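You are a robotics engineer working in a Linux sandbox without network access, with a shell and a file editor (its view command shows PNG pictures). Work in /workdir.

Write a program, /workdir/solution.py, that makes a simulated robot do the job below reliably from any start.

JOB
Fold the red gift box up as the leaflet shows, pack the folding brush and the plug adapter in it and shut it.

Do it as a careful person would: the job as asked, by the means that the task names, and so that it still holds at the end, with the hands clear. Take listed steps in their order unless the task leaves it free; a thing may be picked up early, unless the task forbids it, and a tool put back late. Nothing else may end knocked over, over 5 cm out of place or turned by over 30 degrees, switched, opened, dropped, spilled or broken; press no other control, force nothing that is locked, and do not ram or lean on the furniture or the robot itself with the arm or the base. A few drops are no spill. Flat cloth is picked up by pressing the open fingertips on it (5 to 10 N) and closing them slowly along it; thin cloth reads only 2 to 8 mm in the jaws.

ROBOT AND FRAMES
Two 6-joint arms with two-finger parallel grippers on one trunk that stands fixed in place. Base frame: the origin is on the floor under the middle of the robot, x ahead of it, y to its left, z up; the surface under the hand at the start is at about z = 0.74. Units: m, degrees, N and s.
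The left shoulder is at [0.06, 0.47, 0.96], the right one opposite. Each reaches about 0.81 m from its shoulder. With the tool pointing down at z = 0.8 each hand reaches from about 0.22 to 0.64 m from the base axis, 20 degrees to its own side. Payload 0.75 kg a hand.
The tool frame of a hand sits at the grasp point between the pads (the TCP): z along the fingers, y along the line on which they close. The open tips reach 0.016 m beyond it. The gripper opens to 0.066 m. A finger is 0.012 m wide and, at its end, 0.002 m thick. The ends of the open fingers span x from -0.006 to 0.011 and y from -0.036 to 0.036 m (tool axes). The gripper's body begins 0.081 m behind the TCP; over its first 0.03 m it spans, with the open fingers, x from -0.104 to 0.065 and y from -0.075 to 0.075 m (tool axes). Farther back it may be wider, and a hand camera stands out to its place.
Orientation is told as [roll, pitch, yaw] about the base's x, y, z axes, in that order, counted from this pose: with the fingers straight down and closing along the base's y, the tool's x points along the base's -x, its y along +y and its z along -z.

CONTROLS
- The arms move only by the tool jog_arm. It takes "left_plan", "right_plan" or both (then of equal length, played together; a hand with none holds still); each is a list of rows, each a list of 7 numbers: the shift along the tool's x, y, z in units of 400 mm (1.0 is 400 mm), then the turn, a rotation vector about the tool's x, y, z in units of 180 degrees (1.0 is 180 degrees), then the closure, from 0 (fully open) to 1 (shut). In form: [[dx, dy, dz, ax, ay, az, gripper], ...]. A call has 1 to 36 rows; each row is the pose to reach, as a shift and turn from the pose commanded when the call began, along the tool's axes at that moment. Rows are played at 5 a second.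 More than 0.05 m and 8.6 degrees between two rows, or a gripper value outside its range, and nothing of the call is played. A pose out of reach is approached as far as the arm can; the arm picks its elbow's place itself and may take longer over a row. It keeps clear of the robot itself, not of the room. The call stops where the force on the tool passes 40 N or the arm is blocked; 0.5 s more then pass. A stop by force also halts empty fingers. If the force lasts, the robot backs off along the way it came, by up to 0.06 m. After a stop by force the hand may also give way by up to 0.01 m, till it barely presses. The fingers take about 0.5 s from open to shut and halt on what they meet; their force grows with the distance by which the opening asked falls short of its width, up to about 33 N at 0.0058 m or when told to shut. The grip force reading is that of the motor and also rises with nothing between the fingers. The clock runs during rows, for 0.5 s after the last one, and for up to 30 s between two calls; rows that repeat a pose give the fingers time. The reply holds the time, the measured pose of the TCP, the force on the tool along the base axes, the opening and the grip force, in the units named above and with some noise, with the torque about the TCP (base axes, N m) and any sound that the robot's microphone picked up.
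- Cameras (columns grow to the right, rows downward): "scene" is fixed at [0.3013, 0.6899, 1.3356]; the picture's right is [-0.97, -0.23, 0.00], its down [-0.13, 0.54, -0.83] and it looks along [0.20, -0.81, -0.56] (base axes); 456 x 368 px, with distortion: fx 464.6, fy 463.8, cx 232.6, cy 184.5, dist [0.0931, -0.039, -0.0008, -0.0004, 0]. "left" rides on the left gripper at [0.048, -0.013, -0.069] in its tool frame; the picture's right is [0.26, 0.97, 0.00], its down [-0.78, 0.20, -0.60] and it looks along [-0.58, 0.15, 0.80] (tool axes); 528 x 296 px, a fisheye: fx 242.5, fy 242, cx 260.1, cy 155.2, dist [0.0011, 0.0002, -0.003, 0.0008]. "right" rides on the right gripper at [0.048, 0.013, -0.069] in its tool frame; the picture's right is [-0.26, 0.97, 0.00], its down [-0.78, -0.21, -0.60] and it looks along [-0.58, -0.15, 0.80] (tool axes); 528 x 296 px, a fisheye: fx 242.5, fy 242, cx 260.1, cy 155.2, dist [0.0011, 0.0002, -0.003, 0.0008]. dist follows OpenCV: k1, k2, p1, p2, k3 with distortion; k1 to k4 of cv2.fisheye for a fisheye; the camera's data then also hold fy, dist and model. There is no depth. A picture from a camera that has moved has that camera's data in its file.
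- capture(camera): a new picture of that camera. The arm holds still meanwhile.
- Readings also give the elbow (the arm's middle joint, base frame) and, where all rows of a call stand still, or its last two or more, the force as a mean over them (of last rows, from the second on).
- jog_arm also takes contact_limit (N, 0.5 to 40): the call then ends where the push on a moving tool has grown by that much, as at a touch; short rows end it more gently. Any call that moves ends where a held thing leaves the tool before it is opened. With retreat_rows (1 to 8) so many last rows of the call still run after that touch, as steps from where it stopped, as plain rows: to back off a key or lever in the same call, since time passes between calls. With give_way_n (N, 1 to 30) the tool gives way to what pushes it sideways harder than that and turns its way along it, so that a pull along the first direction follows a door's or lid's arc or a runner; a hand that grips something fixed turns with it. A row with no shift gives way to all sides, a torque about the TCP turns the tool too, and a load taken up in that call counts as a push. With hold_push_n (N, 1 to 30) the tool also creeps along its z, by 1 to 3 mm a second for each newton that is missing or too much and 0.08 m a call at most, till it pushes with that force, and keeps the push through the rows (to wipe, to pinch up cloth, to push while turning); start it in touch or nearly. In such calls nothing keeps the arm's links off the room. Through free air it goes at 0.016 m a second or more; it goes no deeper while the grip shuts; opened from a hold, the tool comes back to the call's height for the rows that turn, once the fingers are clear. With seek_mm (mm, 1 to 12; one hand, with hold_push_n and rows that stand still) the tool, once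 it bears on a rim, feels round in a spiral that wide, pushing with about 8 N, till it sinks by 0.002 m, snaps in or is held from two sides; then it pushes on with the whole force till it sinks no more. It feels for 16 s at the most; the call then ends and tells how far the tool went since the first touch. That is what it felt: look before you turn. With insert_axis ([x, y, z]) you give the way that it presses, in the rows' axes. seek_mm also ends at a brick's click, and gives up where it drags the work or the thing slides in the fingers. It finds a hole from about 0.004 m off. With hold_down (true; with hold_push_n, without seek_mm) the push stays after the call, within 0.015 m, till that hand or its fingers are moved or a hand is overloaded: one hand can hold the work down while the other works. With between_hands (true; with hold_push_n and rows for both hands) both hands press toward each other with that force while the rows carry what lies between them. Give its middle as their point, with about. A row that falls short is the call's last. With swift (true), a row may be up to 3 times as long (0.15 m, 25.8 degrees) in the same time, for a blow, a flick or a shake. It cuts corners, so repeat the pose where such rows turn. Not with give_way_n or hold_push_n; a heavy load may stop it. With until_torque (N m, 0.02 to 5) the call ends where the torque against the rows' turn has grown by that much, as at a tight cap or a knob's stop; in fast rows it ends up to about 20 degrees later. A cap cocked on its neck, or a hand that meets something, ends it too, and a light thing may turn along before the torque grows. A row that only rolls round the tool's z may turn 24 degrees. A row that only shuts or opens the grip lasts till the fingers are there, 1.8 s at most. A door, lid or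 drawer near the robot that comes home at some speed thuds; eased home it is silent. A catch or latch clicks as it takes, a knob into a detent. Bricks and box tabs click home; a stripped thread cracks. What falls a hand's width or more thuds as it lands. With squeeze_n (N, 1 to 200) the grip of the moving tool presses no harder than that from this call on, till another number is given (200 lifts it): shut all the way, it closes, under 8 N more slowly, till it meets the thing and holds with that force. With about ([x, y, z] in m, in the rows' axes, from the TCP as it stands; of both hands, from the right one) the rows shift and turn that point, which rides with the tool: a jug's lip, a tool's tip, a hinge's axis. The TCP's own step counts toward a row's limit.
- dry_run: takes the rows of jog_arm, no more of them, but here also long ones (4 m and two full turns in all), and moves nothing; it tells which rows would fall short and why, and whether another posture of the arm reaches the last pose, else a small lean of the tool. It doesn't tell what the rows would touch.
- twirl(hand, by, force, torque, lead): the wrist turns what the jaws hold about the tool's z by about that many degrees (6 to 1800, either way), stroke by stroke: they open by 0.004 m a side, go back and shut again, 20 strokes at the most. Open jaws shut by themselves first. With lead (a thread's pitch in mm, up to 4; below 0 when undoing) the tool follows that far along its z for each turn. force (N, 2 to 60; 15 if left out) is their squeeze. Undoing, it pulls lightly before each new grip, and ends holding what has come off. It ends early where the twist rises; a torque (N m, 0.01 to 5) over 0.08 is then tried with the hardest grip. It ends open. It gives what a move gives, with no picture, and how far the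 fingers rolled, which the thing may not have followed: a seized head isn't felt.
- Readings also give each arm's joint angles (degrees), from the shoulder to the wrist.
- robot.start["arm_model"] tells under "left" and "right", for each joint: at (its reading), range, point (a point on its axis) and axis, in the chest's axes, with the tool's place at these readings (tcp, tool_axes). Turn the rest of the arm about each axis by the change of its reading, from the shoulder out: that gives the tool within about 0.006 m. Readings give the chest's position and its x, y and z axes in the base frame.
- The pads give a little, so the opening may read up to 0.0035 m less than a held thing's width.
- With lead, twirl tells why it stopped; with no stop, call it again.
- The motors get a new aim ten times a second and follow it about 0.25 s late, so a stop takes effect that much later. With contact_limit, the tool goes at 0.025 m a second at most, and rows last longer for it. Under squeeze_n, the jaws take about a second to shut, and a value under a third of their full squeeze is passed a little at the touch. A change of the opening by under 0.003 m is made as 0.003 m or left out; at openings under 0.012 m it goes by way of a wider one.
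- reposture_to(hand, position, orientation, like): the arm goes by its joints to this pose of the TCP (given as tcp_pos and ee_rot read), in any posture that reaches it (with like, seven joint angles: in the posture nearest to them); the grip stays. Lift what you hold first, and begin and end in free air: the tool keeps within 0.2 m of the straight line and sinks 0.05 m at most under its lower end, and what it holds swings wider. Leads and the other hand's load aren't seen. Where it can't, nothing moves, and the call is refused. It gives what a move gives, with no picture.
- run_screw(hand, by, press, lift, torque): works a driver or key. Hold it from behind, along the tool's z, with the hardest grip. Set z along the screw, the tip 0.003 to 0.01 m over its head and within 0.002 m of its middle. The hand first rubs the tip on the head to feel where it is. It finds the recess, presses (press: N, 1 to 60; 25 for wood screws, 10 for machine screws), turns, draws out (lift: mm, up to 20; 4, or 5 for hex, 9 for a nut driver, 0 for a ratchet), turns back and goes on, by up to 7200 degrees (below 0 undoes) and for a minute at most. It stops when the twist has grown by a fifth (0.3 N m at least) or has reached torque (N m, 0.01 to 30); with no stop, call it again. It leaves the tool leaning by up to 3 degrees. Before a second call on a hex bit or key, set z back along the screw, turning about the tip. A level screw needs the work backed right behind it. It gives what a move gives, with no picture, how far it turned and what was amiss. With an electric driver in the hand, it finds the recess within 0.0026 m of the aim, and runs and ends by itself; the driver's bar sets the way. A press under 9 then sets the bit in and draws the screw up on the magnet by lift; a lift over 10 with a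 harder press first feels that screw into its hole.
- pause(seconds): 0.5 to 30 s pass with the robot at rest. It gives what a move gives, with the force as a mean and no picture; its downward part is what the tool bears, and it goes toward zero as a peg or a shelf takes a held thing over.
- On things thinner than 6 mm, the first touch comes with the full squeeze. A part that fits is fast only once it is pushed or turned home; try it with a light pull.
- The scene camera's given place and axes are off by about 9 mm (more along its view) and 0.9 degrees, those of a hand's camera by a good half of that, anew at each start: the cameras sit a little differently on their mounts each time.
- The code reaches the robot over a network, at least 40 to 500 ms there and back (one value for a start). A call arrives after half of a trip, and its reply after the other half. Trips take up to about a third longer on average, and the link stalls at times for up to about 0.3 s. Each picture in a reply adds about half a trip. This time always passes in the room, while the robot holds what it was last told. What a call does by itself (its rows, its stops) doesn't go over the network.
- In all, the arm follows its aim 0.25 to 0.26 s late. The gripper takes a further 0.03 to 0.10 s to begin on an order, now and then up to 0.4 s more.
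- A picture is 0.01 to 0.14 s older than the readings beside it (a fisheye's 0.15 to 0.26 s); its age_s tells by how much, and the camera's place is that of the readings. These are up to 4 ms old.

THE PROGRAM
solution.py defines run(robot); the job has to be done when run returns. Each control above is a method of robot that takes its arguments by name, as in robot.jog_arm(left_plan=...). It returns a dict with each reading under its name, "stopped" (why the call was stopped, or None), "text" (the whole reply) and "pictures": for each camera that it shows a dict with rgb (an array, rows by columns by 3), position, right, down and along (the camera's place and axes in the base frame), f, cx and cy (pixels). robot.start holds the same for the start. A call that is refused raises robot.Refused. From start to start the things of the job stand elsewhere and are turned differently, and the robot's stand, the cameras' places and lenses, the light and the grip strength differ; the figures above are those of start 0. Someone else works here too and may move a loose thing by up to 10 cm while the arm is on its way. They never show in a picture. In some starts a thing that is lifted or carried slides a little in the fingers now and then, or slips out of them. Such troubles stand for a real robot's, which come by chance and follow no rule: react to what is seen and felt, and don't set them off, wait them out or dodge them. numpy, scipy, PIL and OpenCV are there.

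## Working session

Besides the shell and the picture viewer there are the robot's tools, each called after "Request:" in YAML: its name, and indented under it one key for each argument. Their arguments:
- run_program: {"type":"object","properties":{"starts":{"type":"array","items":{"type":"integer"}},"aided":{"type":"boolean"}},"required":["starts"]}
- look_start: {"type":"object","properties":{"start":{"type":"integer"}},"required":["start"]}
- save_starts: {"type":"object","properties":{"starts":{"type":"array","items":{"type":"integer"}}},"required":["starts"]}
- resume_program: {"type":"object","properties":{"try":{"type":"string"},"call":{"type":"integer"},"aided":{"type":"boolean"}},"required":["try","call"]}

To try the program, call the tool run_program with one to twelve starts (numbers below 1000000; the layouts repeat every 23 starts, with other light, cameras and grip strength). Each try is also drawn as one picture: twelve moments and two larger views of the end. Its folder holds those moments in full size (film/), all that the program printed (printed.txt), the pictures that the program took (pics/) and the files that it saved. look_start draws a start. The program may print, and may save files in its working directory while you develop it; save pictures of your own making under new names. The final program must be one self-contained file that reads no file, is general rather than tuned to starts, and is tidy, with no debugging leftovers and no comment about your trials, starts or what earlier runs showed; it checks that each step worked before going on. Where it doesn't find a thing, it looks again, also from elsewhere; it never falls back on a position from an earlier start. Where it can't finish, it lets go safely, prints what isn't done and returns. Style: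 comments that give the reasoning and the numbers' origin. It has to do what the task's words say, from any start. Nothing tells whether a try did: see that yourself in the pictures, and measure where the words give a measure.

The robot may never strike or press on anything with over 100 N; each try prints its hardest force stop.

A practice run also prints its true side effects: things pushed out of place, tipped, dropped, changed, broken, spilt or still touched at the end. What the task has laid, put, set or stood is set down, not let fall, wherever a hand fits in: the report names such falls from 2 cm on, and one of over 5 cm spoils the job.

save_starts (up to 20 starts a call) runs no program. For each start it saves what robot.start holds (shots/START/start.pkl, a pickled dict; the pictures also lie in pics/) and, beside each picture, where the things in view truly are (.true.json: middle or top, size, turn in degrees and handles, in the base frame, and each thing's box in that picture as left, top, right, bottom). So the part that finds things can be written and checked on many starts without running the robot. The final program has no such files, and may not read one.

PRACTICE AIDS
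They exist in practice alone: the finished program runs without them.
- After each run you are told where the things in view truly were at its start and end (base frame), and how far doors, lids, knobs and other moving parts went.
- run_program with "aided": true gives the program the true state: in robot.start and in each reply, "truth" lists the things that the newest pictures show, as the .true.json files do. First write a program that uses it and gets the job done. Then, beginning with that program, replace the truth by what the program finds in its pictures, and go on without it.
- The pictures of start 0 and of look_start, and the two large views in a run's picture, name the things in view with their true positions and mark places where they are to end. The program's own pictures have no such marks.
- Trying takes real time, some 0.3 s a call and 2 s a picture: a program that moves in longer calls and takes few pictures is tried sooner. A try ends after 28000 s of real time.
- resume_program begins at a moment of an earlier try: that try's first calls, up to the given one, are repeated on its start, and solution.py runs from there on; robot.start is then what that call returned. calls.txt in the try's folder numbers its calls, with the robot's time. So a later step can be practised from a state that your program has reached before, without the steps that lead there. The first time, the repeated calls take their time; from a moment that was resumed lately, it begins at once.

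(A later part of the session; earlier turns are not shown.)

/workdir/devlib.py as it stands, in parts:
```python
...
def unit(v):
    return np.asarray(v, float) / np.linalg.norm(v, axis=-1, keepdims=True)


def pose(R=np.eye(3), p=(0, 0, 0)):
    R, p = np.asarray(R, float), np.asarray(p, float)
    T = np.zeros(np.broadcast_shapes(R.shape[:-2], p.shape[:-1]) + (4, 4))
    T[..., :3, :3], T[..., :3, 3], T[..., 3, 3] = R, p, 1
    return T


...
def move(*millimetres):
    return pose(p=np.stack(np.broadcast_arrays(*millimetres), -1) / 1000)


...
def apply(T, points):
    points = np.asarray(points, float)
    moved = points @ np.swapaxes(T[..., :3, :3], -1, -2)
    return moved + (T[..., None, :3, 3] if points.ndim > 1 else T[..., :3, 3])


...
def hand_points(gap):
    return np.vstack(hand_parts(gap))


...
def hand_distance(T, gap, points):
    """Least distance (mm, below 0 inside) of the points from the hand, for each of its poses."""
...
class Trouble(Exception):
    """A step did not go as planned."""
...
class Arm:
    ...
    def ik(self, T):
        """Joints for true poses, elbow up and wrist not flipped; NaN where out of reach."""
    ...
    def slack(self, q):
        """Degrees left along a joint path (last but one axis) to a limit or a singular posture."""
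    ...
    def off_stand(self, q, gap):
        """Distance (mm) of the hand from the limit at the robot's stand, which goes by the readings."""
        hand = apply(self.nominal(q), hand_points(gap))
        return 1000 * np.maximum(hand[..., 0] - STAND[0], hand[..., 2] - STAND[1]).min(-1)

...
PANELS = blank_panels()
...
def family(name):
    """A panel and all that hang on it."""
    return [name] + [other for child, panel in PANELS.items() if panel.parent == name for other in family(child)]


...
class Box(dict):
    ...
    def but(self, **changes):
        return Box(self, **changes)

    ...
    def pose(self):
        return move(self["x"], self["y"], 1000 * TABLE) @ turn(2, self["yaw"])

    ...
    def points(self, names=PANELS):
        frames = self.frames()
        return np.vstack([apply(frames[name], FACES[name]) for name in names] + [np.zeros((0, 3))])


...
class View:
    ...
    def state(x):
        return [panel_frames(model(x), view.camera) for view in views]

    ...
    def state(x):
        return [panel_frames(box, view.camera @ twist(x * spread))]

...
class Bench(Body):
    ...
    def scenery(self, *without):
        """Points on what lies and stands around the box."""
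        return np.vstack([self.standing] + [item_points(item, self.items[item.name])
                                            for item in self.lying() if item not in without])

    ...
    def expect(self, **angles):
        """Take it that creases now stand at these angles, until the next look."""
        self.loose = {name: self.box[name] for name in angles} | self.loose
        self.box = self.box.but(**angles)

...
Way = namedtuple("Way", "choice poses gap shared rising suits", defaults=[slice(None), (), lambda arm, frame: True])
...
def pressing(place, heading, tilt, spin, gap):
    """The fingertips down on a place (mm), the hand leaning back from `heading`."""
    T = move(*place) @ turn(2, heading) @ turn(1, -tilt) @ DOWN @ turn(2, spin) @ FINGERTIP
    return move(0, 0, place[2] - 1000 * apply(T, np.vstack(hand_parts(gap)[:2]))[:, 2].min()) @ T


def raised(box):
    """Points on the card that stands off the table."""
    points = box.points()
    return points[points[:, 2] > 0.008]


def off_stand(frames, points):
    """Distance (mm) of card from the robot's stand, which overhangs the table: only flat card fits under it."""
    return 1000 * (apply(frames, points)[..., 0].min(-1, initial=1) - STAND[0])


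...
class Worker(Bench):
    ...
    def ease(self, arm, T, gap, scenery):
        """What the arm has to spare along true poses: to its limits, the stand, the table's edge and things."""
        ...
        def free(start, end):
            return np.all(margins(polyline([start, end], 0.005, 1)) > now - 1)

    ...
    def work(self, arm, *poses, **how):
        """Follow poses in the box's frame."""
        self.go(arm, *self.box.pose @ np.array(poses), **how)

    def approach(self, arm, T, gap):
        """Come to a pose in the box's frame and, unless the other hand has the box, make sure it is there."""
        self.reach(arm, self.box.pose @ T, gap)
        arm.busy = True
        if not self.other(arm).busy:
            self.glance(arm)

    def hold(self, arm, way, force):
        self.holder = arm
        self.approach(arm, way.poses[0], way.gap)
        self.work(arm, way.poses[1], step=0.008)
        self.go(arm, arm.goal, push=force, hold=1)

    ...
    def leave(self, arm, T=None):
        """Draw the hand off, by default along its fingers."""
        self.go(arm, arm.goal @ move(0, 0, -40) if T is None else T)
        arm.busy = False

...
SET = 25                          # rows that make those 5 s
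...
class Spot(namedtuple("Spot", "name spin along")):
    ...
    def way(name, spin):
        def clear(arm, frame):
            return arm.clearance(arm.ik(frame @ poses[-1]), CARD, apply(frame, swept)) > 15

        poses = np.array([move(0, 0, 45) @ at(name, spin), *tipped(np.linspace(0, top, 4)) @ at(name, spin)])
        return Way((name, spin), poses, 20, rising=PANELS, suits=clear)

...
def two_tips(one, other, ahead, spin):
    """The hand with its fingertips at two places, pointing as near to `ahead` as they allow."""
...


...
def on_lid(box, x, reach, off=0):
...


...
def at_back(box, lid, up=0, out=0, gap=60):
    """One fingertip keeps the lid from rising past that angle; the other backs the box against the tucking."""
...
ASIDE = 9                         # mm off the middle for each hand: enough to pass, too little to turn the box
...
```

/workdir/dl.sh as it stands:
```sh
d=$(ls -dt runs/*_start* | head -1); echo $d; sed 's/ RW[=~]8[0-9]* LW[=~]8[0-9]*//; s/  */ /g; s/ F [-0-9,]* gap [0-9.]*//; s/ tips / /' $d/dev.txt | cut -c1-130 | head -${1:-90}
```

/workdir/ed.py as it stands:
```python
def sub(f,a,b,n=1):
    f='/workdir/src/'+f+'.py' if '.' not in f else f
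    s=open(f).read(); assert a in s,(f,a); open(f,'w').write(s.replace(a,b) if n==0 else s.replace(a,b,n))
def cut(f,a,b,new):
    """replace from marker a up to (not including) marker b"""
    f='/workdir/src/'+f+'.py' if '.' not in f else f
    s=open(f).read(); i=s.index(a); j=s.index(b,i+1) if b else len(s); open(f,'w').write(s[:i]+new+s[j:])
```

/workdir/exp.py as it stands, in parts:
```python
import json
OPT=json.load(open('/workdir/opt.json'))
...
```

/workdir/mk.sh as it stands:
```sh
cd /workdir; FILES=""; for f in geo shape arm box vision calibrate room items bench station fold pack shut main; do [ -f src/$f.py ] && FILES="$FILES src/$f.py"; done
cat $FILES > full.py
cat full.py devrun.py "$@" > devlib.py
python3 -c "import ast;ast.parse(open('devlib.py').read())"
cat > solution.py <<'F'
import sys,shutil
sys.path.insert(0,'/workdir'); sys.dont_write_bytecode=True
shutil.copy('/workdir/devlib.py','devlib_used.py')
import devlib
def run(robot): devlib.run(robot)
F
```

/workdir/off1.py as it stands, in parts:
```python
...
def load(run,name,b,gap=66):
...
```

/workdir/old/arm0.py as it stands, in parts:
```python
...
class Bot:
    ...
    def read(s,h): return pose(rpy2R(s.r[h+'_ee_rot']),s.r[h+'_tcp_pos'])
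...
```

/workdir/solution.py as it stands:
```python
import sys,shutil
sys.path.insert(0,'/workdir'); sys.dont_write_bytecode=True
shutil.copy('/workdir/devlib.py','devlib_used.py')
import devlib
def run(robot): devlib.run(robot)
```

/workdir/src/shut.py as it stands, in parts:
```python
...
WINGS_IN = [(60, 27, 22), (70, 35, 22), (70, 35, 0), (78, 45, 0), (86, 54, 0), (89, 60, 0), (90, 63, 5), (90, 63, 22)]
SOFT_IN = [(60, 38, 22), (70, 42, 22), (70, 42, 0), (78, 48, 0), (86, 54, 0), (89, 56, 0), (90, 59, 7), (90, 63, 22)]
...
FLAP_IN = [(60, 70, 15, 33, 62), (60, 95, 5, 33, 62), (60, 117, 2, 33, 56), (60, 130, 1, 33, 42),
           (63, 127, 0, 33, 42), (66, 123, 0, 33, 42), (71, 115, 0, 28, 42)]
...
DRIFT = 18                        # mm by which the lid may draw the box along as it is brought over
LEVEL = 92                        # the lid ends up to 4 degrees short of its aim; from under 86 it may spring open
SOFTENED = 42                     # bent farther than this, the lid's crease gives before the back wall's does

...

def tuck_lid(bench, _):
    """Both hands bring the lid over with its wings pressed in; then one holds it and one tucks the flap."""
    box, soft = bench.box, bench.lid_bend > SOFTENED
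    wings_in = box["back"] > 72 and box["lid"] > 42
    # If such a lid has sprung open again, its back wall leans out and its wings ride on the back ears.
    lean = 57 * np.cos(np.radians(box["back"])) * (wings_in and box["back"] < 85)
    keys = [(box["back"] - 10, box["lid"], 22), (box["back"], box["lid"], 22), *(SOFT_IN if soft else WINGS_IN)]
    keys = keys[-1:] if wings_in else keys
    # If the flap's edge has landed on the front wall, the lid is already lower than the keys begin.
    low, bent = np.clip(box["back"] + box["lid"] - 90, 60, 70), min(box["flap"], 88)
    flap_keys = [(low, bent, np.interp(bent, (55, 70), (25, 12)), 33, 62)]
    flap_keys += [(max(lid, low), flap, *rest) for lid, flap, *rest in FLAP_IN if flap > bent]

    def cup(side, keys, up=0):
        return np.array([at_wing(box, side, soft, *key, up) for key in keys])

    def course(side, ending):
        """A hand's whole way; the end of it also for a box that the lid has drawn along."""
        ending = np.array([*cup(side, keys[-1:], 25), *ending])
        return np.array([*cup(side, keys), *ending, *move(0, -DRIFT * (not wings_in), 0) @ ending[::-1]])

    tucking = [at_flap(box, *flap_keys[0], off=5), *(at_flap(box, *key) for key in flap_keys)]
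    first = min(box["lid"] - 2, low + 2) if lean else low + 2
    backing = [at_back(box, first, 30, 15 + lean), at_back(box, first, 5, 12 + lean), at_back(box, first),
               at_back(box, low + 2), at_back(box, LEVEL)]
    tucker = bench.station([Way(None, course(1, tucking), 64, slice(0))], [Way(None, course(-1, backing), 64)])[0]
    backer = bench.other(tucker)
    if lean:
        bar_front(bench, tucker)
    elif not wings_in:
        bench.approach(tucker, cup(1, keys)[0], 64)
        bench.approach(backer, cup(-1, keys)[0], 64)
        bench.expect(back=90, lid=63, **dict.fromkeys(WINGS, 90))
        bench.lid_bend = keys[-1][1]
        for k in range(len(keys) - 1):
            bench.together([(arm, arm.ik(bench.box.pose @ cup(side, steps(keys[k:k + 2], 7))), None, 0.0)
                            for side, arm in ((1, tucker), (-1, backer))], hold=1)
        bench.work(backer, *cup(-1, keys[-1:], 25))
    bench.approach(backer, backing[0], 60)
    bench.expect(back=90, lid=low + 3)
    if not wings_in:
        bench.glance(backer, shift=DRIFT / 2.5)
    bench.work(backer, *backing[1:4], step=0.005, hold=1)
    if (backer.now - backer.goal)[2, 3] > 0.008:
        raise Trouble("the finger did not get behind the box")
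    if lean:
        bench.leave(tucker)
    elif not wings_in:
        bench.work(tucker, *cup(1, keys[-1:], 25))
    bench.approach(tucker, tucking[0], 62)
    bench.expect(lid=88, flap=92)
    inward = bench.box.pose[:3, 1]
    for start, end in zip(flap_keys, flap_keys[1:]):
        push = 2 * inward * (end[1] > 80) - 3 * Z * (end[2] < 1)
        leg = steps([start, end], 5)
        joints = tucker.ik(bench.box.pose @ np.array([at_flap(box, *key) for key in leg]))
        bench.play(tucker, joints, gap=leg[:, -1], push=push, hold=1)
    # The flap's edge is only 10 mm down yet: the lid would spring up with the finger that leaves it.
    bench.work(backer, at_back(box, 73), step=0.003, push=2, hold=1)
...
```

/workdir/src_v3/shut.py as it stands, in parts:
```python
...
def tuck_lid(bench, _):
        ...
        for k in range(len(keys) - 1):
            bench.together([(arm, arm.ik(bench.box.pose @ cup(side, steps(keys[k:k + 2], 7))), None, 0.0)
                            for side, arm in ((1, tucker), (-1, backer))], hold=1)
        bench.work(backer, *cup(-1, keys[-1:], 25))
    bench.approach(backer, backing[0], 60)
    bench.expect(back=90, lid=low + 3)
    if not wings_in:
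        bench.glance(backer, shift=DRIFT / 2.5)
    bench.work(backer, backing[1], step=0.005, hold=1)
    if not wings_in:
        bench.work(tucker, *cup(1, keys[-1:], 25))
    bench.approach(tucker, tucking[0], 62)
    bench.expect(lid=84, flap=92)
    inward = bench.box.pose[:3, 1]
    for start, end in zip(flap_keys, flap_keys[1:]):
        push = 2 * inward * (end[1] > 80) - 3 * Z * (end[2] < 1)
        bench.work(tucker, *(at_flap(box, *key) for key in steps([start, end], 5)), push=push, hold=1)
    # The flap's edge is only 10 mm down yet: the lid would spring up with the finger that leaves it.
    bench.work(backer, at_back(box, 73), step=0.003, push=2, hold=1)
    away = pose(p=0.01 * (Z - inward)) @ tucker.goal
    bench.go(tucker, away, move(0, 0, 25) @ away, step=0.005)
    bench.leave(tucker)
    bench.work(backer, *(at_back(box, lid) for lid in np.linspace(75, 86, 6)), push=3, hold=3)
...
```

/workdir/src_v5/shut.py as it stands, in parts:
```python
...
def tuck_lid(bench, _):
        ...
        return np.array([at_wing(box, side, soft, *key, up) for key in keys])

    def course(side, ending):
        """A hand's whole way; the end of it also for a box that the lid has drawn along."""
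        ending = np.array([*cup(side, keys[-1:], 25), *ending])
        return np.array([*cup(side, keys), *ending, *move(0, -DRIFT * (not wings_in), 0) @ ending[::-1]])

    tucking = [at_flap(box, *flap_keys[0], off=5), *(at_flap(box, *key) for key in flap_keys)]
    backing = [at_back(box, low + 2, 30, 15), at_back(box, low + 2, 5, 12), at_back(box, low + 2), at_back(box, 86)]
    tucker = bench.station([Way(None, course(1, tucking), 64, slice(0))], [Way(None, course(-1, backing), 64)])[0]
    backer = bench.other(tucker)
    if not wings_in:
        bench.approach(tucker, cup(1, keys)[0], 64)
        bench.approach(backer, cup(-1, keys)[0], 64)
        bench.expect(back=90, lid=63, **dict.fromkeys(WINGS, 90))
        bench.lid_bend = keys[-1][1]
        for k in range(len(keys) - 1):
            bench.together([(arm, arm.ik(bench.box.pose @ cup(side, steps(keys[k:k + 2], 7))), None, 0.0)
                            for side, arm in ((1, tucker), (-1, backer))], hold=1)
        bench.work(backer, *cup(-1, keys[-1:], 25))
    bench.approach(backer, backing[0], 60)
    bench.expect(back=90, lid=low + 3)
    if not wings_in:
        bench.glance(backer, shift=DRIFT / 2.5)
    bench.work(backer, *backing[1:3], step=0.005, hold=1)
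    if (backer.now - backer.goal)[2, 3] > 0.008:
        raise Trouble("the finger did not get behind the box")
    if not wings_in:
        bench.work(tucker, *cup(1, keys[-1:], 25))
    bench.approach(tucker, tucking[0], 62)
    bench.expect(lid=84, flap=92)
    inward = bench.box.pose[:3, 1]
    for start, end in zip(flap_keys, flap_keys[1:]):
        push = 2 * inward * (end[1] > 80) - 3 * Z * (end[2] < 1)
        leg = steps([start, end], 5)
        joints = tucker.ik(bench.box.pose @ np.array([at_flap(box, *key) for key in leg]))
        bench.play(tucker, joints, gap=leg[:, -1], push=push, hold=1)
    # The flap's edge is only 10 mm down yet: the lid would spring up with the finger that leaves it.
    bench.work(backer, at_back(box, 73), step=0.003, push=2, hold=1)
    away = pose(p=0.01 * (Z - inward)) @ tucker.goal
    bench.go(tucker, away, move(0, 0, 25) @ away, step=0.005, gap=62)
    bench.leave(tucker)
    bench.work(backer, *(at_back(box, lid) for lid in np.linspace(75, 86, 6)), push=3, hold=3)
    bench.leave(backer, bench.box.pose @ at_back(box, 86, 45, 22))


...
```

```bash
cd /workdir && python - <<'E'
import devlib,pickle; from devlib import *
b=pickle.load(open('runs/143_start854652/ck_s10_759.pkl','rb'))
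for X0 in (391,415):
 B=b.box.but(x=X0,y=11,yaw=89,back=78,lid=55,flap=77,left_wing=88,right_wing=88)
 walls=np.vstack([raised(B),raised(B.but(back=90,lid=55))]); sc=b.scenery()
 hand=apply(at_back(B,55),hand_points(60))
 for x,y,z in ((9,-78,0),(9,-78,35),(30,-78,35),(50,-76,35),(75,-74,35),(40,-63,62),(70,-63,62),(91,-35,62)):
    R=[];n=0
    for h,t,s in product(range(0,360,10),(22,32,42,52,62),(0,90,180,270)):
        T=pressing((x,y,z),h,t,s,0); P=np.array([T@move(0,0,-30),T])
        c=hand_distance(P,0,walls).min()
        if c>1:
            n+=1; e=float(np.min(b.ease(b.arms[0],B.pose@P,0,sc)))
            if e>2: R.append((round(float(c),1),round(e),h,t,s,round(float(hand_distance(T,0,hand)))))
    print(X0,(x,y,z),n,len(R),sorted(R)[::-1][:3])
E
```

```text
391 (9, -78, 0) 149 0 []
391 (9, -78, 35) 187 0 []
391 (30, -78, 35) 183 0 []
391 (50, -76, 35) 179 2 [(2.9, 4, 140, 42, 0, 115), (1.5, 5, 150, 42, 0, 115)]
391 (75, -74, 35) 154 0 []
391 (40, -63, 62) 60 0 []
391 (70, -63, 62) 158 22 [(3.3, 12, 140, 52, 0, 110), (2.9, 18, 160, 42, 0, 107), (2.9, 12, 150, 52, 0, 109)]
391 (91, -35, 62) 34 3 [(1.2, 8, 170, 32, 270, 103), (1.1, 17, 210, 62, 180, 97), (1.1, 12, 210, 62, 0, 93)]
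415 (9, -78, 0) 149 0 []
415 (9, -78, 35) 187 0 []
415 (30, -78, 35) 183 0 []
415 (50, -76, 35) 179 1 [(1.5, 5, 150, 42, 0, 115)]
415 (75, -74, 35) 154 0 []
415 (40, -63, 62) 60 0 []
415 (70, -63, 62) 158 17 [(3.3, 3, 140, 52, 0, 110), (2.9, 18, 160, 42, 0, 107), (2.9, 10, 150, 52, 0, 109)]
415 (91, -35, 62) 34 1 [(1.2, 4, 170, 32, 270, 103)]
```

```bash
cd /workdir && cp src_v5/shut.py src/shut.py && cat > e.py <<'E'
from ed import *
sub('shut','''    wings_in = box["back"] > 72 and box["lid"] > 42
    keys = [(box["back"] - 10, box["lid"], 22), (box["back"], box["lid"], 22), *(SOFT_IN if soft else WINGS_IN)]
    keys = keys[-1:] if wings_in else keys
''','''    back, lid = box["back"], box["lid"]
    wings_in = back > 72 and lid > 42
    over = wings_in and (back > 85 or back + lid > 149)
    keys = SOFT_IN if soft else WINGS_IN
    if wings_in:                  # sprung open again: unless the wings are pressed in, their friction slides the box
        keys = [(back, lid, 0)] + [key for key in keys if key[0] > back]
    keys = SOFT_IN[-1:] if over else [(back - 10, lid, 22), (back, lid, 22), *keys]
    out = over * max(57 * np.cos(np.radians(back)), 0)
''')
sub('shut','np.clip(box["back"] + box["lid"] - 90, 60, 70)','np.clip(back + lid - 90, 60, 70)')
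sub('shut','[(max(lid, low), flap, *rest) for lid, flap, *rest in FLAP_IN if flap > bent]','[(max(key[0], low), *key[1:]) for key in FLAP_IN if key[1] > bent]')
sub('shut','-DRIFT * (not wings_in)','-DRIFT * (not over)')
sub('shut','''    backing = [at_back(box, low + 2, 30, 15), at_back(box, low + 2, 5, 12), at_back(box, low + 2), at_back(box, 86)]
''','''    backing = [at_back(box, low + 2, 30, 15 + out), at_back(box, low + 2, 5, 12 + out), at_back(box, low + 2),
               at_back(box, LEVEL)]
''')
sub('shut','''    if not wings_in:
        bench.approach(tucker''','''    if not over:
        bench.approach(tucker''')
sub('shut','''    bench.expect(back=90, lid=low + 3)
    if not wings_in:
        bench.glance''','''    if not over:
        bench.glance''')
sub('shut','''    if not wings_in:
        bench.work(tucker''','''    if not over:
        bench.work(tucker''')
sub('shut','bench.expect(lid=84, flap=92)','bench.expect(back=90, lid=88, flap=92)')
sub('shut','''(at_back(box, lid) for lid in np.linspace(75, 86, 6)), push=3, hold=3)''','''(at_back(box, angle) for angle in np.linspace(75, LEVEL, 8)), push=3, hold=SET)''')
sub('shut','SOFTENED = 42 ','LEVEL = 92                        # the lid ends up to 4 degrees short of its aim; from under 86 it may spring open\nSOFTENED = 42 ')
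E
python e.py; sh mk.sh exp.py
```

```text
(no output)
```

Request:
resume_program:
  try: "142_start854652"
  call: 823
  aided: true

```text
start 854652: the program ran to its end; ended at 1666 s after 62 calls; force stops 0; side effects: none; picture: runs/152_start854652/film.png
truly, at the start (base frame, m): red gift box middle [0.351, -0.144, 0.741], turned 21.0 degrees; folding brush middle [0.553, 0.026, 0.75], turned 32.0 degrees; red gift box inside top [0.35, -0.142, 0.743], turned 21.0 degrees; plug adapter middle [0.57, -0.083, 0.751], turned -131.0 degrees; red gift box right lid wing middle [0.383, 0.071, 0.741], turned to 0.0 degrees (shut 90.0, open 0.0); red gift box lid flap middle [0.253, 0.109, 0.741], turned to -0.0 degrees (shut 90.0, open 0.0); red gift box lid middle [0.284, 0.029, 0.741], turned to -0.0 degrees (shut 90.0, open 0.0); short finger middle [0.465, 0.145, 0.76], turned -90.0 degrees; long finger middle [0.465, 0.195, 0.766], turned -90.0 degrees; red gift box inner wall middle [0.408, -0.291, 0.741], turned to -0.0 degrees (shut 90.0, open 0.0); red gift box right back ear middle [0.429, -0.014, 0.741], turned to 0.0 degrees (shut 90.0, open 0.0); long finger middle [0.515, 0.145, 0.766], turned -90.0 degrees; red gift box back wall middle [0.316, -0.055, 0.741], turned to -0.0 degrees (shut 90.0, open 0.0); red gift box wall top middle [0.397, -0.262, 0.741], turned to -0.0 degrees (shut 90.0, open 0.0); short finger middle [0.515, 0.195, 0.76], turned -90.0 degrees; red gift box front wall middle [0.385, -0.232, 0.741], turned to -0.0 degrees (shut 90.0, open 0.0)
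truly, at the end (base frame, m): red gift box middle [0.456, 0.011, 0.741], turned 89.0 degrees; red gift box inside top [0.454, 0.011, 0.743], turned 89.0 degrees; plug adapter middle [0.472, -0.007, 0.754], turned -1.0 degrees; red gift box left lid wing middle [0.432, -0.077, 0.832], turned to 88.0 degrees (shut 90.0, open 0.0); red gift box right lid wing middle [0.436, 0.099, 0.832], turned to 87.9 degrees (shut 90.0, open 0.0); red gift box lid flap middle [0.478, 0.01, 0.879], turned to 76.3 degrees (shut 90.0, open 0.0); red gift box lid middle [0.416, 0.011, 0.844], turned to 54.3 degrees (shut 90.0, open 0.0); red gift box right back ear middle [0.393, 0.074, 0.77], turned to 88.9 degrees (shut 90.0, open 0.0); red gift box left back ear middle [0.391, -0.05, 0.77], turned to 88.9 degrees (shut 90.0, open 0.0); red gift box left side middle [0.454, -0.081, 0.77], turned to 90.4 degrees (shut 90.0, open 0.0); red gift box right side middle [0.458, 0.102, 0.77], turned to 90.4 degrees (shut 90.0, open 0.0); red gift box back wall middle [0.383, 0.012, 0.769], turned to 76.5 degrees (shut 90.0, open 0.0); short finger middle [0.465, 0.145, 0.76], turned -90.0 degrees; long finger middle [0.465, 0.195, 0.766], turned -90.0 degrees; red gift box wall top middle [0.519, 0.009, 0.799], turned to 81.0 degrees (shut 90.0, open 0.0); long finger middle [0.515, 0.145, 0.766], turned -90.0 degrees
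truly, parts that move: red gift box right lid wing turns from 90 (shut) to 0 (open) degrees: 0 at the start, 0 to 97.5 on the way, 87.9 at the end; red gift box lid flap turns from 90 (shut) to 0 (open) degrees: -0 at the start, -0 to 76.6 on the way, 76.3 at the end; red gift box lid turns from 90 (shut) to 0 (open) degrees: -0 at the start, -0 to 54.7 on the way, 54.3 at the end; red gift box inner wall turns from 90 (shut) to 0 (open) degrees: -0 at the start, -0 to 98.2 on the way, 98.2 at the end; red gift box right back ear turns from 90 (shut) to 0 (open) degrees: 0 at the start, 0 to 102.8 on the way, 88.9 at the end; red gift box back wall turns from 90 (shut) to 0 (open) degrees: -0 at the start, -0 to 78.4 on the way, 76.5 at the end; red gift box wall top turns from 90 (shut) to 0 (open) degrees: -0 at the start, -0 to 81 on the way, 81 at the end; red gift box front wall turns from 90 (shut) to 0 (open) degrees: -0 at the start, -0 to 89.6 on the way, 89.6 at the end
```

```bash
cd /workdir; sh dl.sh 50
```

```text
runs/152_start854652
762 start r off -0,0,1 -108.6,113.0,231.0 -144.8,58.1,231.1 (391 11 89.1) back=78 lid=54 flap=77
770 look 0.004 0.004 0.004 (391 10 89.1) back=77 lid=56 flap=76 | err 0 -1 -0.0 
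== 10 tuck the wings and the flap in
770 station L None
774 glance l 0.019 0.4 0.3 0.2 
778 l off -2,1,1 106.1,8.5,111.8 43.7,16.8,131.8 (392 11 89.4) back=78 lid=55 flap=77
778 r off 1,1,1 -46.0,17.4,131.6 -108.4,9.4,111.6 (392 11 89.4) back=78 lid=55 flap=77
779 l off 2,-2,-1 88.4,-1.9,81.2 48.4,16.9,130.2 (395 11 89.0) back=78 lid=55 flap=76 RW=92 LW=95
779 r off -1,-1,-0 -49.5,16.5,130.0 -87.3,-2.1,83.2 (395 11 89.0) back=78 lid=55 flap=76 RW=92 LW=95
780 l off 2,-2,-1 86.7,3.0,92.2 48.7,26.8,136.4 (397 11 89.5) back=73 lid=54 flap=76 RW=93 LW=95
780 r off -1,-2,-1 -49.8,27.5,136.7 -87.8,4.0,92.2 (397 11 89.5) back=73 lid=54 flap=76 RW=93 LW=95
781 l off -0,-1,4 85.5,22.4,78.1 47.3,34.9,127.2 (429 10 88.9) back=73 lid=54 flap=76 RW=96 LW=98
781 r off 0,-0,4 -48.1,34.9,127.6 -85.8,21.7,78.4 (429 10 88.9) back=73 lid=54 flap=76 RW=96 LW=98
782 l off -0,-0,5 84.6,26.8,72.2 46.8,35.7,122.6 (437 11 89.1) back=74 lid=54 flap=76 RBE=99 RW=98 LBE=97 LW=99
782 r off 1,0,6 -47.6,35.7,123.6 -85.1,26.6,72.9 (437 11 89.1) back=74 lid=54 flap=76 RBE=99 RW=98 LBE=97 LW=99
783 l off -2,-1,5 90.2,33.1,71.6 45.6,37.6,116.4 (445 11 89.2) back=76 lid=54 flap=76 RBE=103 RW=91 LBE=101 LW=92
783 r off 2,-1,5 -46.6,37.4,117.0 -90.9,32.8,72.4 (445 11 89.2) back=76 lid=54 flap=76 RBE=103 RW=91 LBE=101 LW=92
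784 l off -0,-0,1 106.3,45.1,85.9 46.8,45.4,106.6 (456 11 89.1) back=77 lid=54 flap=76 RBE=102
784 r off 1,1,0 -47.7,46.1,106.1 -107.3,45.5,85.5 (456 11 89.1) back=77 lid=54 flap=76 RBE=102
785 r off 1,0,0 -47.9,56.8,128.2 -107.4,52.6,108.0 (456 11 89.1) back=77 lid=54 flap=76
786 r off 1,-0,0 -48.2,56.4,178.1 -107.7,52.1,157.9 (456 11 89.0) back=77 lid=54 flap=76
787 r off 2,-0,-1 -8.9,146.4,126.9 -8.7,99.9,165.0 (456 11 89.0) back=76 lid=54 flap=76
789 r off 2,1,-0 -9.2,147.1,77.5 -9.0,101.0,116.0 (456 11 89.0) back=76 lid=54 flap=76
790 glance r 0.036 0.0 0.0 0.0 err -64 0 0.3 back+14 lid+9
Starting the step over: the box is not where it was.
791 l off -1,0,-0 118.5,36.8,121.5 59.0,37.3,142.3 (456 11 89.0) back=76 lid=54 flap=76
793 r off 0,2,-2 -10.5,150.5,73.9 -10.3,99.6,115.8 (456 11 89.0) back=76 lid=54 flap=76
794 r off 2,-1,1 -22.6,171.7,105.3 -22.5,121.1,147.7 (456 11 89.0) back=76 lid=54 flap=76
801 look 0.005 0.005 0.005 (456 9 88.7) back=77 lid=54 flap=77 RW=91 LW=90 | err 0 -1 -0.3 
Starting the step over: the box cannot be taken hold of to move it.
807 look 0.003 0.003 (456 9 88.8) back=76 lid=55 flap=77 RW=91 LW=90 | err 1 -1 -0.2 
Starting the step over: the box cannot be taken hold of to move it.
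809 look 0.003 0.003 (456 9 88.8) back=76 lid=56 flap=77 RW=91 LW=90 | err 1 -1 -0.2 
Starting the step over: the box cannot be taken hold of to move it.
811 look 0.003 0.003 (456 9 88.8) back=76 lid=55 flap=77 RW=91 LW=90 | err 0 -1 -0.2 
Starting the step over: the box cannot be taken hold of to move it.
813 look 0.003 0.003 (456 9 88.8) back=76 lid=55 flap=77 RW=91 LW=90 | err 0 -1 -0.1 
Starting the step over: the box cannot be taken hold of to move it.
815 look 0.003 0.003 (456 9 88.8) back=76 lid=55 flap=76 RW=91 LW=90 | err 0 -1 -0.2 
Starting the step over: the box cannot be taken hold of to move it.
817 look 0.004 0.004 (456 9 88.8) back=76 lid=56 flap=76 RW=91 LW=90 | err 1 -1 -0.2 
Starting the step over: the box cannot be taken hold of to move it.
819 look 0.003 0.003 (456 9 88.8) back=76 lid=56 flap=76 RW=91 LW=90 | err 1 -1 -0.1 
Starting the step over: the box cannot be taken hold of to move it.
821 look 0.004 0.004 (456 9 88.9) back=76 lid=56 flap=76 RW=91 LW=90 | err 1 -1 -0.1 
Traceback (most recent call last):
 File "/workdir/devlib.py", line 2652, in run
 try: body(b,robot.start['time_s']>0.5)
 ~~~~^^^^^^^^^^^^^^^^^^^^^^^^^^^^^
 File "/workdir/devlib.py", line 2672, in body
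```

```bash
cd /workdir && cp src_v5/shut.py src/shut.py && cat > e.py <<'E'
from ed import *
sub('shut','''def tuck_lid(bench, _):
''','''def pin_front(bench, arm):
    """Press the box down by a corner of its front wall, the only place there that the flap leaves free."""
    box, scenery = bench.box, bench.scenery()
    lid = np.vstack([state.points(family("lid")) for state in (box, box.but(back=90))])
    tips = [pressing((72, -63, 58), heading, tilt, 0, 0) for heading in range(120, 200, 10) for tilt in (42, 52)]
    ways = [Way(None, np.array([T @ move(0, 0, -30), T]), 0) for T in tips]
    spare = [min(bench.ease(arm, box.pose @ way.poses, 0, scenery), hand_distance(way.poses, 0, lid).min()) for way in ways]
    if not np.nanmax(spare) > 0:
        raise Trouble("there is no room for a finger on the front wall")
    bench.hold(arm, ways[np.nanargmax(spare)], 5)


def tuck_lid(bench, _):
''')
sub('shut','''    keys = [(box["back"] - 10''','''    # If such a lid has sprung open again, its back wall leans out (mm) and its wings ride on the back ears.
    # Any push on the lid then jams it, so the wall is set upright first.
    lean = 57 * np.cos(np.radians(box["back"])) * (wings_in and box["back"] < 85)
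    keys = [(box["back"] - 10''')
sub('shut','''    backing = [at_back(box, low + 2, 30, 15), at_back(box, low + 2, 5, 12), at_back(box, low + 2), at_back(box, 86)]
''','''    first = min(box["lid"] - 8, low + 2) if lean else low + 2
    backing = [at_back(box, first, 30, 15 + lean), at_back(box, first, 5, 12 + lean), at_back(box, first),
               at_back(box, low + 2), at_back(box, LEVEL)]
''')
sub('shut','''    if not wings_in:
        bench.approach(tucker''','''    if lean and OPT.get("pin"):
        pin_front(bench, tucker)
    elif not wings_in:
        bench.approach(tucker''')
sub('shut','''    bench.work(backer, *backing[1:3], step=0.005, hold=1)
''','''    bench.work(backer, backing[1], step=0.005, hold=1)
    bench.work(backer, backing[2], step=0.005, hold=1)
    if lean and OPT.get("pin"):
        bench.leave(tucker)
    if lean:
        bench.work(backer, backing[3], step=0.005, hold=1)
''')
sub('shut','bench.expect(lid=84, flap=92)','bench.expect(lid=88, flap=92)')
sub('shut','''np.linspace(75, 86, 6)), push=3, hold=3)''','''np.linspace(75, LEVEL, 8)), push=3, hold=SET)''')
sub('shut','SOFTENED = 42 ','LEVEL = 92                        # the lid ends up to 4 degrees short of its aim; from under 86 it may spring open\nSOFTENED = 42 ')
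E
python e.py; sh mk.sh exp.py; echo '{}' > opt.json
```

```text
(no output)
```

Request:
resume_program:
  try: "142_start854652"
  call: 823
  aided: true

```text
start 854652: the program ran to its end; ended at 1600 s after 11 calls; force stops 0; side effects: none; picture: runs/153_start854652/film.png
truly, at the start (base frame, m): red gift box middle [0.351, -0.144, 0.741], turned 21.0 degrees; folding brush middle [0.553, 0.026, 0.75], turned 32.0 degrees; red gift box inside top [0.35, -0.142, 0.743], turned 21.0 degrees; plug adapter middle [0.57, -0.083, 0.751], turned -131.0 degrees; red gift box right lid wing middle [0.383, 0.071, 0.741], turned to 0.0 degrees (shut 90.0, open 0.0); red gift box lid flap middle [0.253, 0.109, 0.741], turned to -0.0 degrees (shut 90.0, open 0.0); red gift box lid middle [0.284, 0.029, 0.741], turned to -0.0 degrees (shut 90.0, open 0.0); short finger middle [0.465, 0.145, 0.76], turned -90.0 degrees; long finger middle [0.465, 0.195, 0.766], turned -90.0 degrees; red gift box inner wall middle [0.408, -0.291, 0.741], turned to -0.0 degrees (shut 90.0, open 0.0); red gift box right back ear middle [0.429, -0.014, 0.741], turned to 0.0 degrees (shut 90.0, open 0.0); long finger middle [0.515, 0.145, 0.766], turned -90.0 degrees; red gift box back wall middle [0.316, -0.055, 0.741], turned to -0.0 degrees (shut 90.0, open 0.0); red gift box wall top middle [0.397, -0.262, 0.741], turned to -0.0 degrees (shut 90.0, open 0.0); short finger middle [0.515, 0.195, 0.76], turned -90.0 degrees; red gift box front wall middle [0.385, -0.232, 0.741], turned to -0.0 degrees (shut 90.0, open 0.0)
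truly, at the end (base frame, m): red gift box middle [0.391, 0.011, 0.741], turned 89.0 degrees; red gift box inside top [0.39, 0.011, 0.743], turned 89.0 degrees; plug adapter middle [0.407, -0.006, 0.754], turned 0.0 degrees; red gift box left lid wing middle [0.371, -0.077, 0.831], turned to 86.0 degrees (shut 90.0, open 0.0); red gift box right lid wing middle [0.373, 0.1, 0.831], turned to 85.8 degrees (shut 90.0, open 0.0); red gift box lid flap middle [0.417, 0.011, 0.876], turned to 76.6 degrees (shut 90.0, open 0.0); red gift box lid middle [0.355, 0.012, 0.843], turned to 54.5 degrees (shut 90.0, open 0.0); red gift box right back ear middle [0.328, 0.075, 0.77], turned to 88.8 degrees (shut 90.0, open 0.0); red gift box left back ear middle [0.326, -0.05, 0.77], turned to 88.8 degrees (shut 90.0, open 0.0); red gift box left side middle [0.39, -0.08, 0.77], turned to 89.2 degrees (shut 90.0, open 0.0); red gift box right side middle [0.393, 0.103, 0.77], turned to 89.2 degrees (shut 90.0, open 0.0); red gift box back wall middle [0.319, 0.013, 0.77], turned to 78.1 degrees (shut 90.0, open 0.0); red gift box wall top middle [0.455, 0.01, 0.799], turned to 81.0 degrees (shut 90.0, open 0.0); short finger middle [0.465, 0.145, 0.76], turned -90.0 degrees; long finger middle [0.465, 0.195, 0.766], turned -90.0 degrees; red gift box inner wall middle [0.451, 0.011, 0.771], turned to 98.2 degrees (shut 90.0, open 0.0)
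truly, parts that move: red gift box right lid wing turns from 90 (shut) to 0 (open) degrees: 0 at the start, 0 to 85.8 on the way, 85.8 at the end; red gift box lid flap turns from 90 (shut) to 0 (open) degrees: -0 at the start, -0 to 76.6 on the way, 76.6 at the end; red gift box lid turns from 90 (shut) to 0 (open) degrees: -0 at the start, -0 to 54.5 on the way, 54.5 at the end; red gift box inner wall turns from 90 (shut) to 0 (open) degrees: -0 at the start, -0 to 98.2 on the way, 98.2 at the end; red gift box right back ear turns from 90 (shut) to 0 (open) degrees: 0 at the start, 0 to 88.8 on the way, 88.8 at the end; red gift box back wall turns from 90 (shut) to 0 (open) degrees: -0 at the start, -0 to 78.1 on the way, 78.1 at the end; red gift box wall top turns from 90 (shut) to 0 (open) degrees: -0 at the start, -0 to 81 on the way, 81 at the end; red gift box front wall turns from 90 (shut) to 0 (open) degrees: -0 at the start, -0 to 89.6 on the way, 89.6 at the end
```

```bash
cd /workdir; sh dl.sh 32
```

```text
runs/153_start854652
762 start r off -0,0,1 -108.6,113.0,231.0 -144.8,58.1,231.1 (391 11 89.1) back=78 lid=54 flap=77
770 look 0.004 0.004 0.004 (391 11 89.1) back=78 lid=55 flap=76 | err -1 -1 -0.0 
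== 10 tuck the wings and the flap in
Traceback (most recent call last):
 File "/workdir/devlib.py", line 2671, in run
 try: body(b,robot.start['time_s']>0.5)
 ~~~~^^^^^^^^^^^^^^^^^^^^^^^^^^^^^
 File "/workdir/devlib.py", line 2691, in body
 chain(b,True,12)
 ~~~~~^^^^^^^^^^^
 File "/workdir/devlib.py", line 2666, in chain
 print('==',k,what); b.persist(step,names,done); b.stage=k+1; b.mark('s%d'%(k+1))
 ~~~~~~~~~^^^^^^^^^^^^^^^^^
 File "/workdir/devlib.py", line 1627, in persist
 step(self, todo)
 ~~~~^^^^^^^^^^^^
 File "/workdir/devlib.py", line 2478, in tuck_lid
 first = min(box["lid"] - 8, low + 2) if lean else low + 2
 ^^^^
NameError: name 'lean' is not defined. Did you mean: 'len'?
```

```bash
cd /workdir && cp src_v5/shut.py src/shut.py && python - <<'E'
s=open('e.py').read()
s=s.replace("""sub('shut','''    keys = [(box["back"] - 10''',""","""sub('shut','''    keys = [(box["back"] - 10, box["lid"], 22)''',""").replace("""    keys = [(box["back"] - 10''')""","""    keys = [(box["back"] - 10, box["lid"], 22)''')""")
open('e.py','w').write(s)
E
python e.py; sh mk.sh exp.py; grep -n "lean = 57" -B5 -A3 src/shut.py | cut -c1-120
```

```text
126-    """Both hands bring the lid over with its wings pressed in; then one holds it and one tucks the flap."""
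127-    box, soft = bench.box, bench.lid_bend > SOFTENED
128-    wings_in = box["back"] > 72 and box["lid"] > 42
129-    # If such a lid has sprung open again, its back wall leans out (mm) and its wings ride on the back ears.
130-    # Any push on the lid then jams it, so the wall is set upright first.
131:    lean = 57 * np.cos(np.radians(box["back"])) * (wings_in and box["back"] < 85)
132-    keys = [(box["back"] - 10, box["lid"], 22), (box["back"], box["lid"], 22), *(SOFT_IN if soft else WINGS_IN)]
133-    keys = keys[-1:] if wings_in else keys
134-    # If the flap's edge has landed on the front wall, the lid is already lower than the keys begin.
```

Request:
resume_program:
  try: "142_start854652"
  call: 823
  aided: true

```text
start 854652: the program ran to its end; ended at 1611 s after 29 calls; force stops 0; side effects: none; picture: runs/154_start854652/film.png
truly, at the start (base frame, m): red gift box middle [0.351, -0.144, 0.741], turned 21.0 degrees; folding brush middle [0.553, 0.026, 0.75], turned 32.0 degrees; red gift box inside top [0.35, -0.142, 0.743], turned 21.0 degrees; plug adapter middle [0.57, -0.083, 0.751], turned -131.0 degrees; red gift box right lid wing middle [0.383, 0.071, 0.741], turned to 0.0 degrees (shut 90.0, open 0.0); red gift box lid flap middle [0.253, 0.109, 0.741], turned to -0.0 degrees (shut 90.0, open 0.0); red gift box lid middle [0.284, 0.029, 0.741], turned to -0.0 degrees (shut 90.0, open 0.0); short finger middle [0.465, 0.145, 0.76], turned -90.0 degrees; long finger middle [0.465, 0.195, 0.766], turned -90.0 degrees; red gift box inner wall middle [0.408, -0.291, 0.741], turned to -0.0 degrees (shut 90.0, open 0.0); red gift box right back ear middle [0.429, -0.014, 0.741], turned to 0.0 degrees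 (shut 90.0, open 0.0); long finger middle [0.515, 0.145, 0.766], turned -90.0 degrees; red gift box back wall middle [0.316, -0.055, 0.741], turned to -0.0 degrees (shut 90.0, open 0.0); red gift box wall top middle [0.397, -0.262, 0.741], turned to -0.0 degrees (shut 90.0, open 0.0); short finger middle [0.515, 0.195, 0.76], turned -90.0 degrees; red gift box front wall middle [0.385, -0.232, 0.741], turned to -0.0 degrees (shut 90.0, open 0.0)
truly, at the end (base frame, m): red gift box middle [0.391, 0.011, 0.741], turned 89.0 degrees; red gift box inside top [0.39, 0.011, 0.743], turned 89.0 degrees; plug adapter middle [0.407, -0.006, 0.754], turned 0.0 degrees; red gift box left lid wing middle [0.371, -0.077, 0.831], turned to 86.0 degrees (shut 90.0, open 0.0); red gift box right lid wing middle [0.373, 0.1, 0.831], turned to 85.8 degrees (shut 90.0, open 0.0); red gift box lid flap middle [0.417, 0.011, 0.876], turned to 76.6 degrees (shut 90.0, open 0.0); red gift box lid middle [0.355, 0.012, 0.843], turned to 54.5 degrees (shut 90.0, open 0.0); red gift box right back ear middle [0.328, 0.075, 0.77], turned to 88.8 degrees (shut 90.0, open 0.0); red gift box left back ear middle [0.326, -0.05, 0.77], turned to 88.8 degrees (shut 90.0, open 0.0); red gift box left side middle [0.39, -0.08, 0.77], turned to 89.2 degrees (shut 90.0, open 0.0); red gift box right side middle [0.393, 0.103, 0.77], turned to 89.2 degrees (shut 90.0, open 0.0); red gift box back wall middle [0.319, 0.013, 0.77], turned to 78.1 degrees (shut 90.0, open 0.0); red gift box wall top middle [0.455, 0.01, 0.799], turned to 81.0 degrees (shut 90.0, open 0.0); short finger middle [0.465, 0.145, 0.76], turned -90.0 degrees; long finger middle [0.465, 0.195, 0.766], turned -90.0 degrees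; red gift box inner wall middle [0.451, 0.011, 0.771], turned to 98.2 degrees (shut 90.0, open 0.0)
truly, parts that move: red gift box right lid wing turns from 90 (shut) to 0 (open) degrees: 0 at the start, 0 to 85.8 on the way, 85.8 at the end; red gift box lid flap turns from 90 (shut) to 0 (open) degrees: -0 at the start, -0 to 76.6 on the way, 76.6 at the end; red gift box lid turns from 90 (shut) to 0 (open) degrees: -0 at the start, -0 to 54.5 on the way, 54.5 at the end; red gift box inner wall turns from 90 (shut) to 0 (open) degrees: -0 at the start, -0 to 98.2 on the way, 98.2 at the end; red gift box right back ear turns from 90 (shut) to 0 (open) degrees: 0 at the start, 0 to 88.8 on the way, 88.8 at the end; red gift box back wall turns from 90 (shut) to 0 (open) degrees: -0 at the start, -0 to 78.1 on the way, 78.1 at the end; red gift box wall top turns from 90 (shut) to 0 (open) degrees: -0 at the start, -0 to 81 on the way, 81 at the end; red gift box front wall turns from 90 (shut) to 0 (open) degrees: -0 at the start, -0 to 89.6 on the way, 89.6 at the end
```

```bash
cd /workdir; sh dl.sh 32
```

```text
runs/154_start854652
762 start r off -0,0,1 -108.6,113.0,231.0 -144.8,58.1,231.1 (391 11 89.1) back=78 lid=54 flap=77
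770 look 0.004 0.004 0.004 (391 11 89.0) back=78 lid=55 flap=76 | err -0 -1 -0.1 
== 10 tuck the wings and the flap in
Starting the step over: the box cannot be taken hold of to move it.
772 look 0.004 0.004 (391 11 89.1) back=78 lid=55 flap=76 | err -1 -1 -0.0 
Starting the step over: the box cannot be taken hold of to move it.
774 look 0.004 0.004 (391 11 89.1) back=78 lid=55 flap=76 | err -1 -1 -0.1 
Starting the step over: the box cannot be taken hold of to move it.
776 look 0.003 0.003 (390 11 89.1) back=78 lid=55 flap=76 | err -1 -1 -0.0 
Starting the step over: the box cannot be taken hold of to move it.
778 look 0.004 0.004 (391 11 89.1) back=78 lid=55 flap=76 | err -0 -1 -0.0 
Starting the step over: the box cannot be taken hold of to move it.
780 look 0.005 0.005 (391 11 89.1) back=78 lid=55 flap=76 | err -0 -1 -0.0 
Starting the step over: the box cannot be taken hold of to move it.
782 look 0.004 0.004 (390 11 89.1) back=78 lid=55 flap=76 | err -1 -1 -0.0 
Starting the step over: the box cannot be taken hold of to move it.
784 look 0.005 0.005 (391 11 89.1) back=78 lid=55 flap=76 | err -1 -1 0.0 
Starting the step over: the box cannot be taken hold of to move it.
786 look 0.004 0.004 (391 11 89.1) back=78 lid=55 flap=76 | err -1 -1 -0.0 
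Starting the step over: the box cannot be taken hold of to move it.
788 look 0.004 0.004 (391 10 89.1) back=77 lid=56 flap=76 | err 0 -1 -0.0 
Traceback (most recent call last):
 File "/workdir/devlib.py", line 2671, in run
 try: body(b,robot.start['time_s']>0.5)
 ~~~~^^^^^^^^^^^^^^^^^^^^^^^^^^^^^
 File "/workdir/devlib.py", line 2691, in body
 chain(b,True,12)
 ~~~~~^^^^^^^^^^^
 File "/workdir/devlib.py", line 2666, in chain
 print('==',k,what); b.persist(step,names,done); b.stage=k+1; b.mark('s%d'%(k+1))
 ~~~~~~~~~^^^^^^^^^^^^^^^^^
 File "/workdir/devlib.py", line 1625, in persist
```

```bash
cd /workdir && python - <<'E'
import devlib,pickle; from devlib import *
b=pickle.load(open('runs/143_start854652/ck_s10_759.pkl','rb')); r=b.arms[1]
def ab(box, lid, up=0, out=0, gap=60, side=.34,reach=53):
    upper = on_lid(box.but(back=90, lid=lid), -ASIDE, reach)
    behind = 0.0665 - upper[1]
    lower = upper + (0, behind, -np.sqrt((gap / 1000) ** 2 - behind ** 2))
    ahead = np.sqrt(1-side**2) * np.cross(unit(lower - upper), X) + side * X
    return move(0, out, up) @ two_tips(upper, lower, ahead, -1) @ move(0, 0, -1.5)
for X0 in (372,391):
 B=b.box.but(x=X0,y=11,yaw=89,back=78,lid=55,flap=77,left_wing=88,right_wing=88); sc=b.scenery()
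 for side in (.34,.6):
  for first in (62,55,50,47):
    o=[]
    for up,out in ((30,27),(5,24),(5,18),(0,0)):
        T=(B.pose@ab(B,first,up,out,side=side))[None]; q=r.ik(T); o.append((round(float(r.slack(q))),round(float(r.off_stand(q,64).min()))))
    print(X0,side,first,o,np.round(np.degrees(q[0])))
print(PANELS['left_wing'])
E
```

```text
372 0.34 62 [(24, 11), (23, -1), (22, 4), (21, 14)] [ 71.  44.  91. -70.  29.  37.]
372 0.34 55 [(28, 6), (27, -5), (26, -1), (25, 8)] [ 73.  45.  92. -79.  33.  45.]
372 0.34 50 [(31, 1), (30, -10), (30, -7), (28, 5)] [ 74.  45.  93. -85.  36.  50.]
372 0.34 47 [(33, -1), (33, -12), (32, -9), (31, 3)] [ 75.  46.  93. -88.  39.  53.]
372 0.6 62 [(12, 11), (14, 3), (13, 6), (12, 19)] [  66.   42.  102. -136.   20.   98.]
372 0.6 55 [(17, 7), (20, -4), (19, 1), (18, 14)] [  67.   42.  104. -135.   26.   95.]
372 0.6 50 [(22, 2), (24, -7), (24, -4), (22, 11)] [  69.   43.  104. -134.   30.   93.]
372 0.6 47 [(25, 1), (27, -9), (26, -8), (25, 9)] [  70.   44.  105. -134.   33.   92.]
391 0.34 62 [(23, 23), (22, 13), (21, 17), (20, 33)] [ 69.  45.  89. -70.  28.  34.]
391 0.34 55 [(26, 16), (25, 6), (25, 9), (23, 27)] [ 70.  46.  90. -79.  31.  43.]
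391 0.34 50 [(29, 10), (29, 1), (28, 6), (27, 24)] [ 72.  46.  91. -85.  35.  49.]
391 0.34 47 [(31, 8), (31, -2), (30, 4), (29, 22)] [ 73.  47.  92. -89.  37.  52.]
391 0.6 62 [(10, 22), (12, 14), (11, 20), (10, 38)] [  63.   43.  100. -140.   18.  100.]
391 0.6 55 [(16, 17), (18, 9), (17, 15), (16, 33)] [  65.   43.  102. -138.   24.   96.]
391 0.6 50 [(20, 14), (22, 6), (22, 12), (21, 30)] [  66.   44.  103. -137.   29.   94.]
391 0.6 47 [(23, 10), (25, 4), (25, 10), (24, 28)] [  67.   44.  103. -137.   32.   93.]
Panel(parent='lid', heading=180, distance=87, corners=array([[ -87. ,  128.3],
       [ -96. ,  130. ],
       [-107. ,  137. ],
       [-117. ,  148. ],
       [-127. ,  163. ],
       [-137. ,  182. ],
       [-137. ,  221.5],
       [ -87. ,  239.8]]))
```

```bash
cd /workdir && cat > e2.py <<'E'
from ed import *
sub('shut','''    first = min(box["lid"] - 8, low + 2) if lean else low + 2
    backing = [at_back(box, first, 30, 15 + lean), at_back(box, first, 5, 12 + lean), at_back(box, first),
               at_back(box, low + 2), at_back(box, LEVEL)]
''','''    first = min(box["lid"] - 3, low + 2) if lean else low + 2
    backing = [at_back(box, first, 30, max(15, lean + 8)), at_back(box, first, 8, max(12, lean + 6)), at_back(box, first, 5),
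               at_back(box, low + 2), at_back(box, LEVEL)]
''')
E
python e2.py; sh mk.sh exp.py
```

```text
(no output)
```

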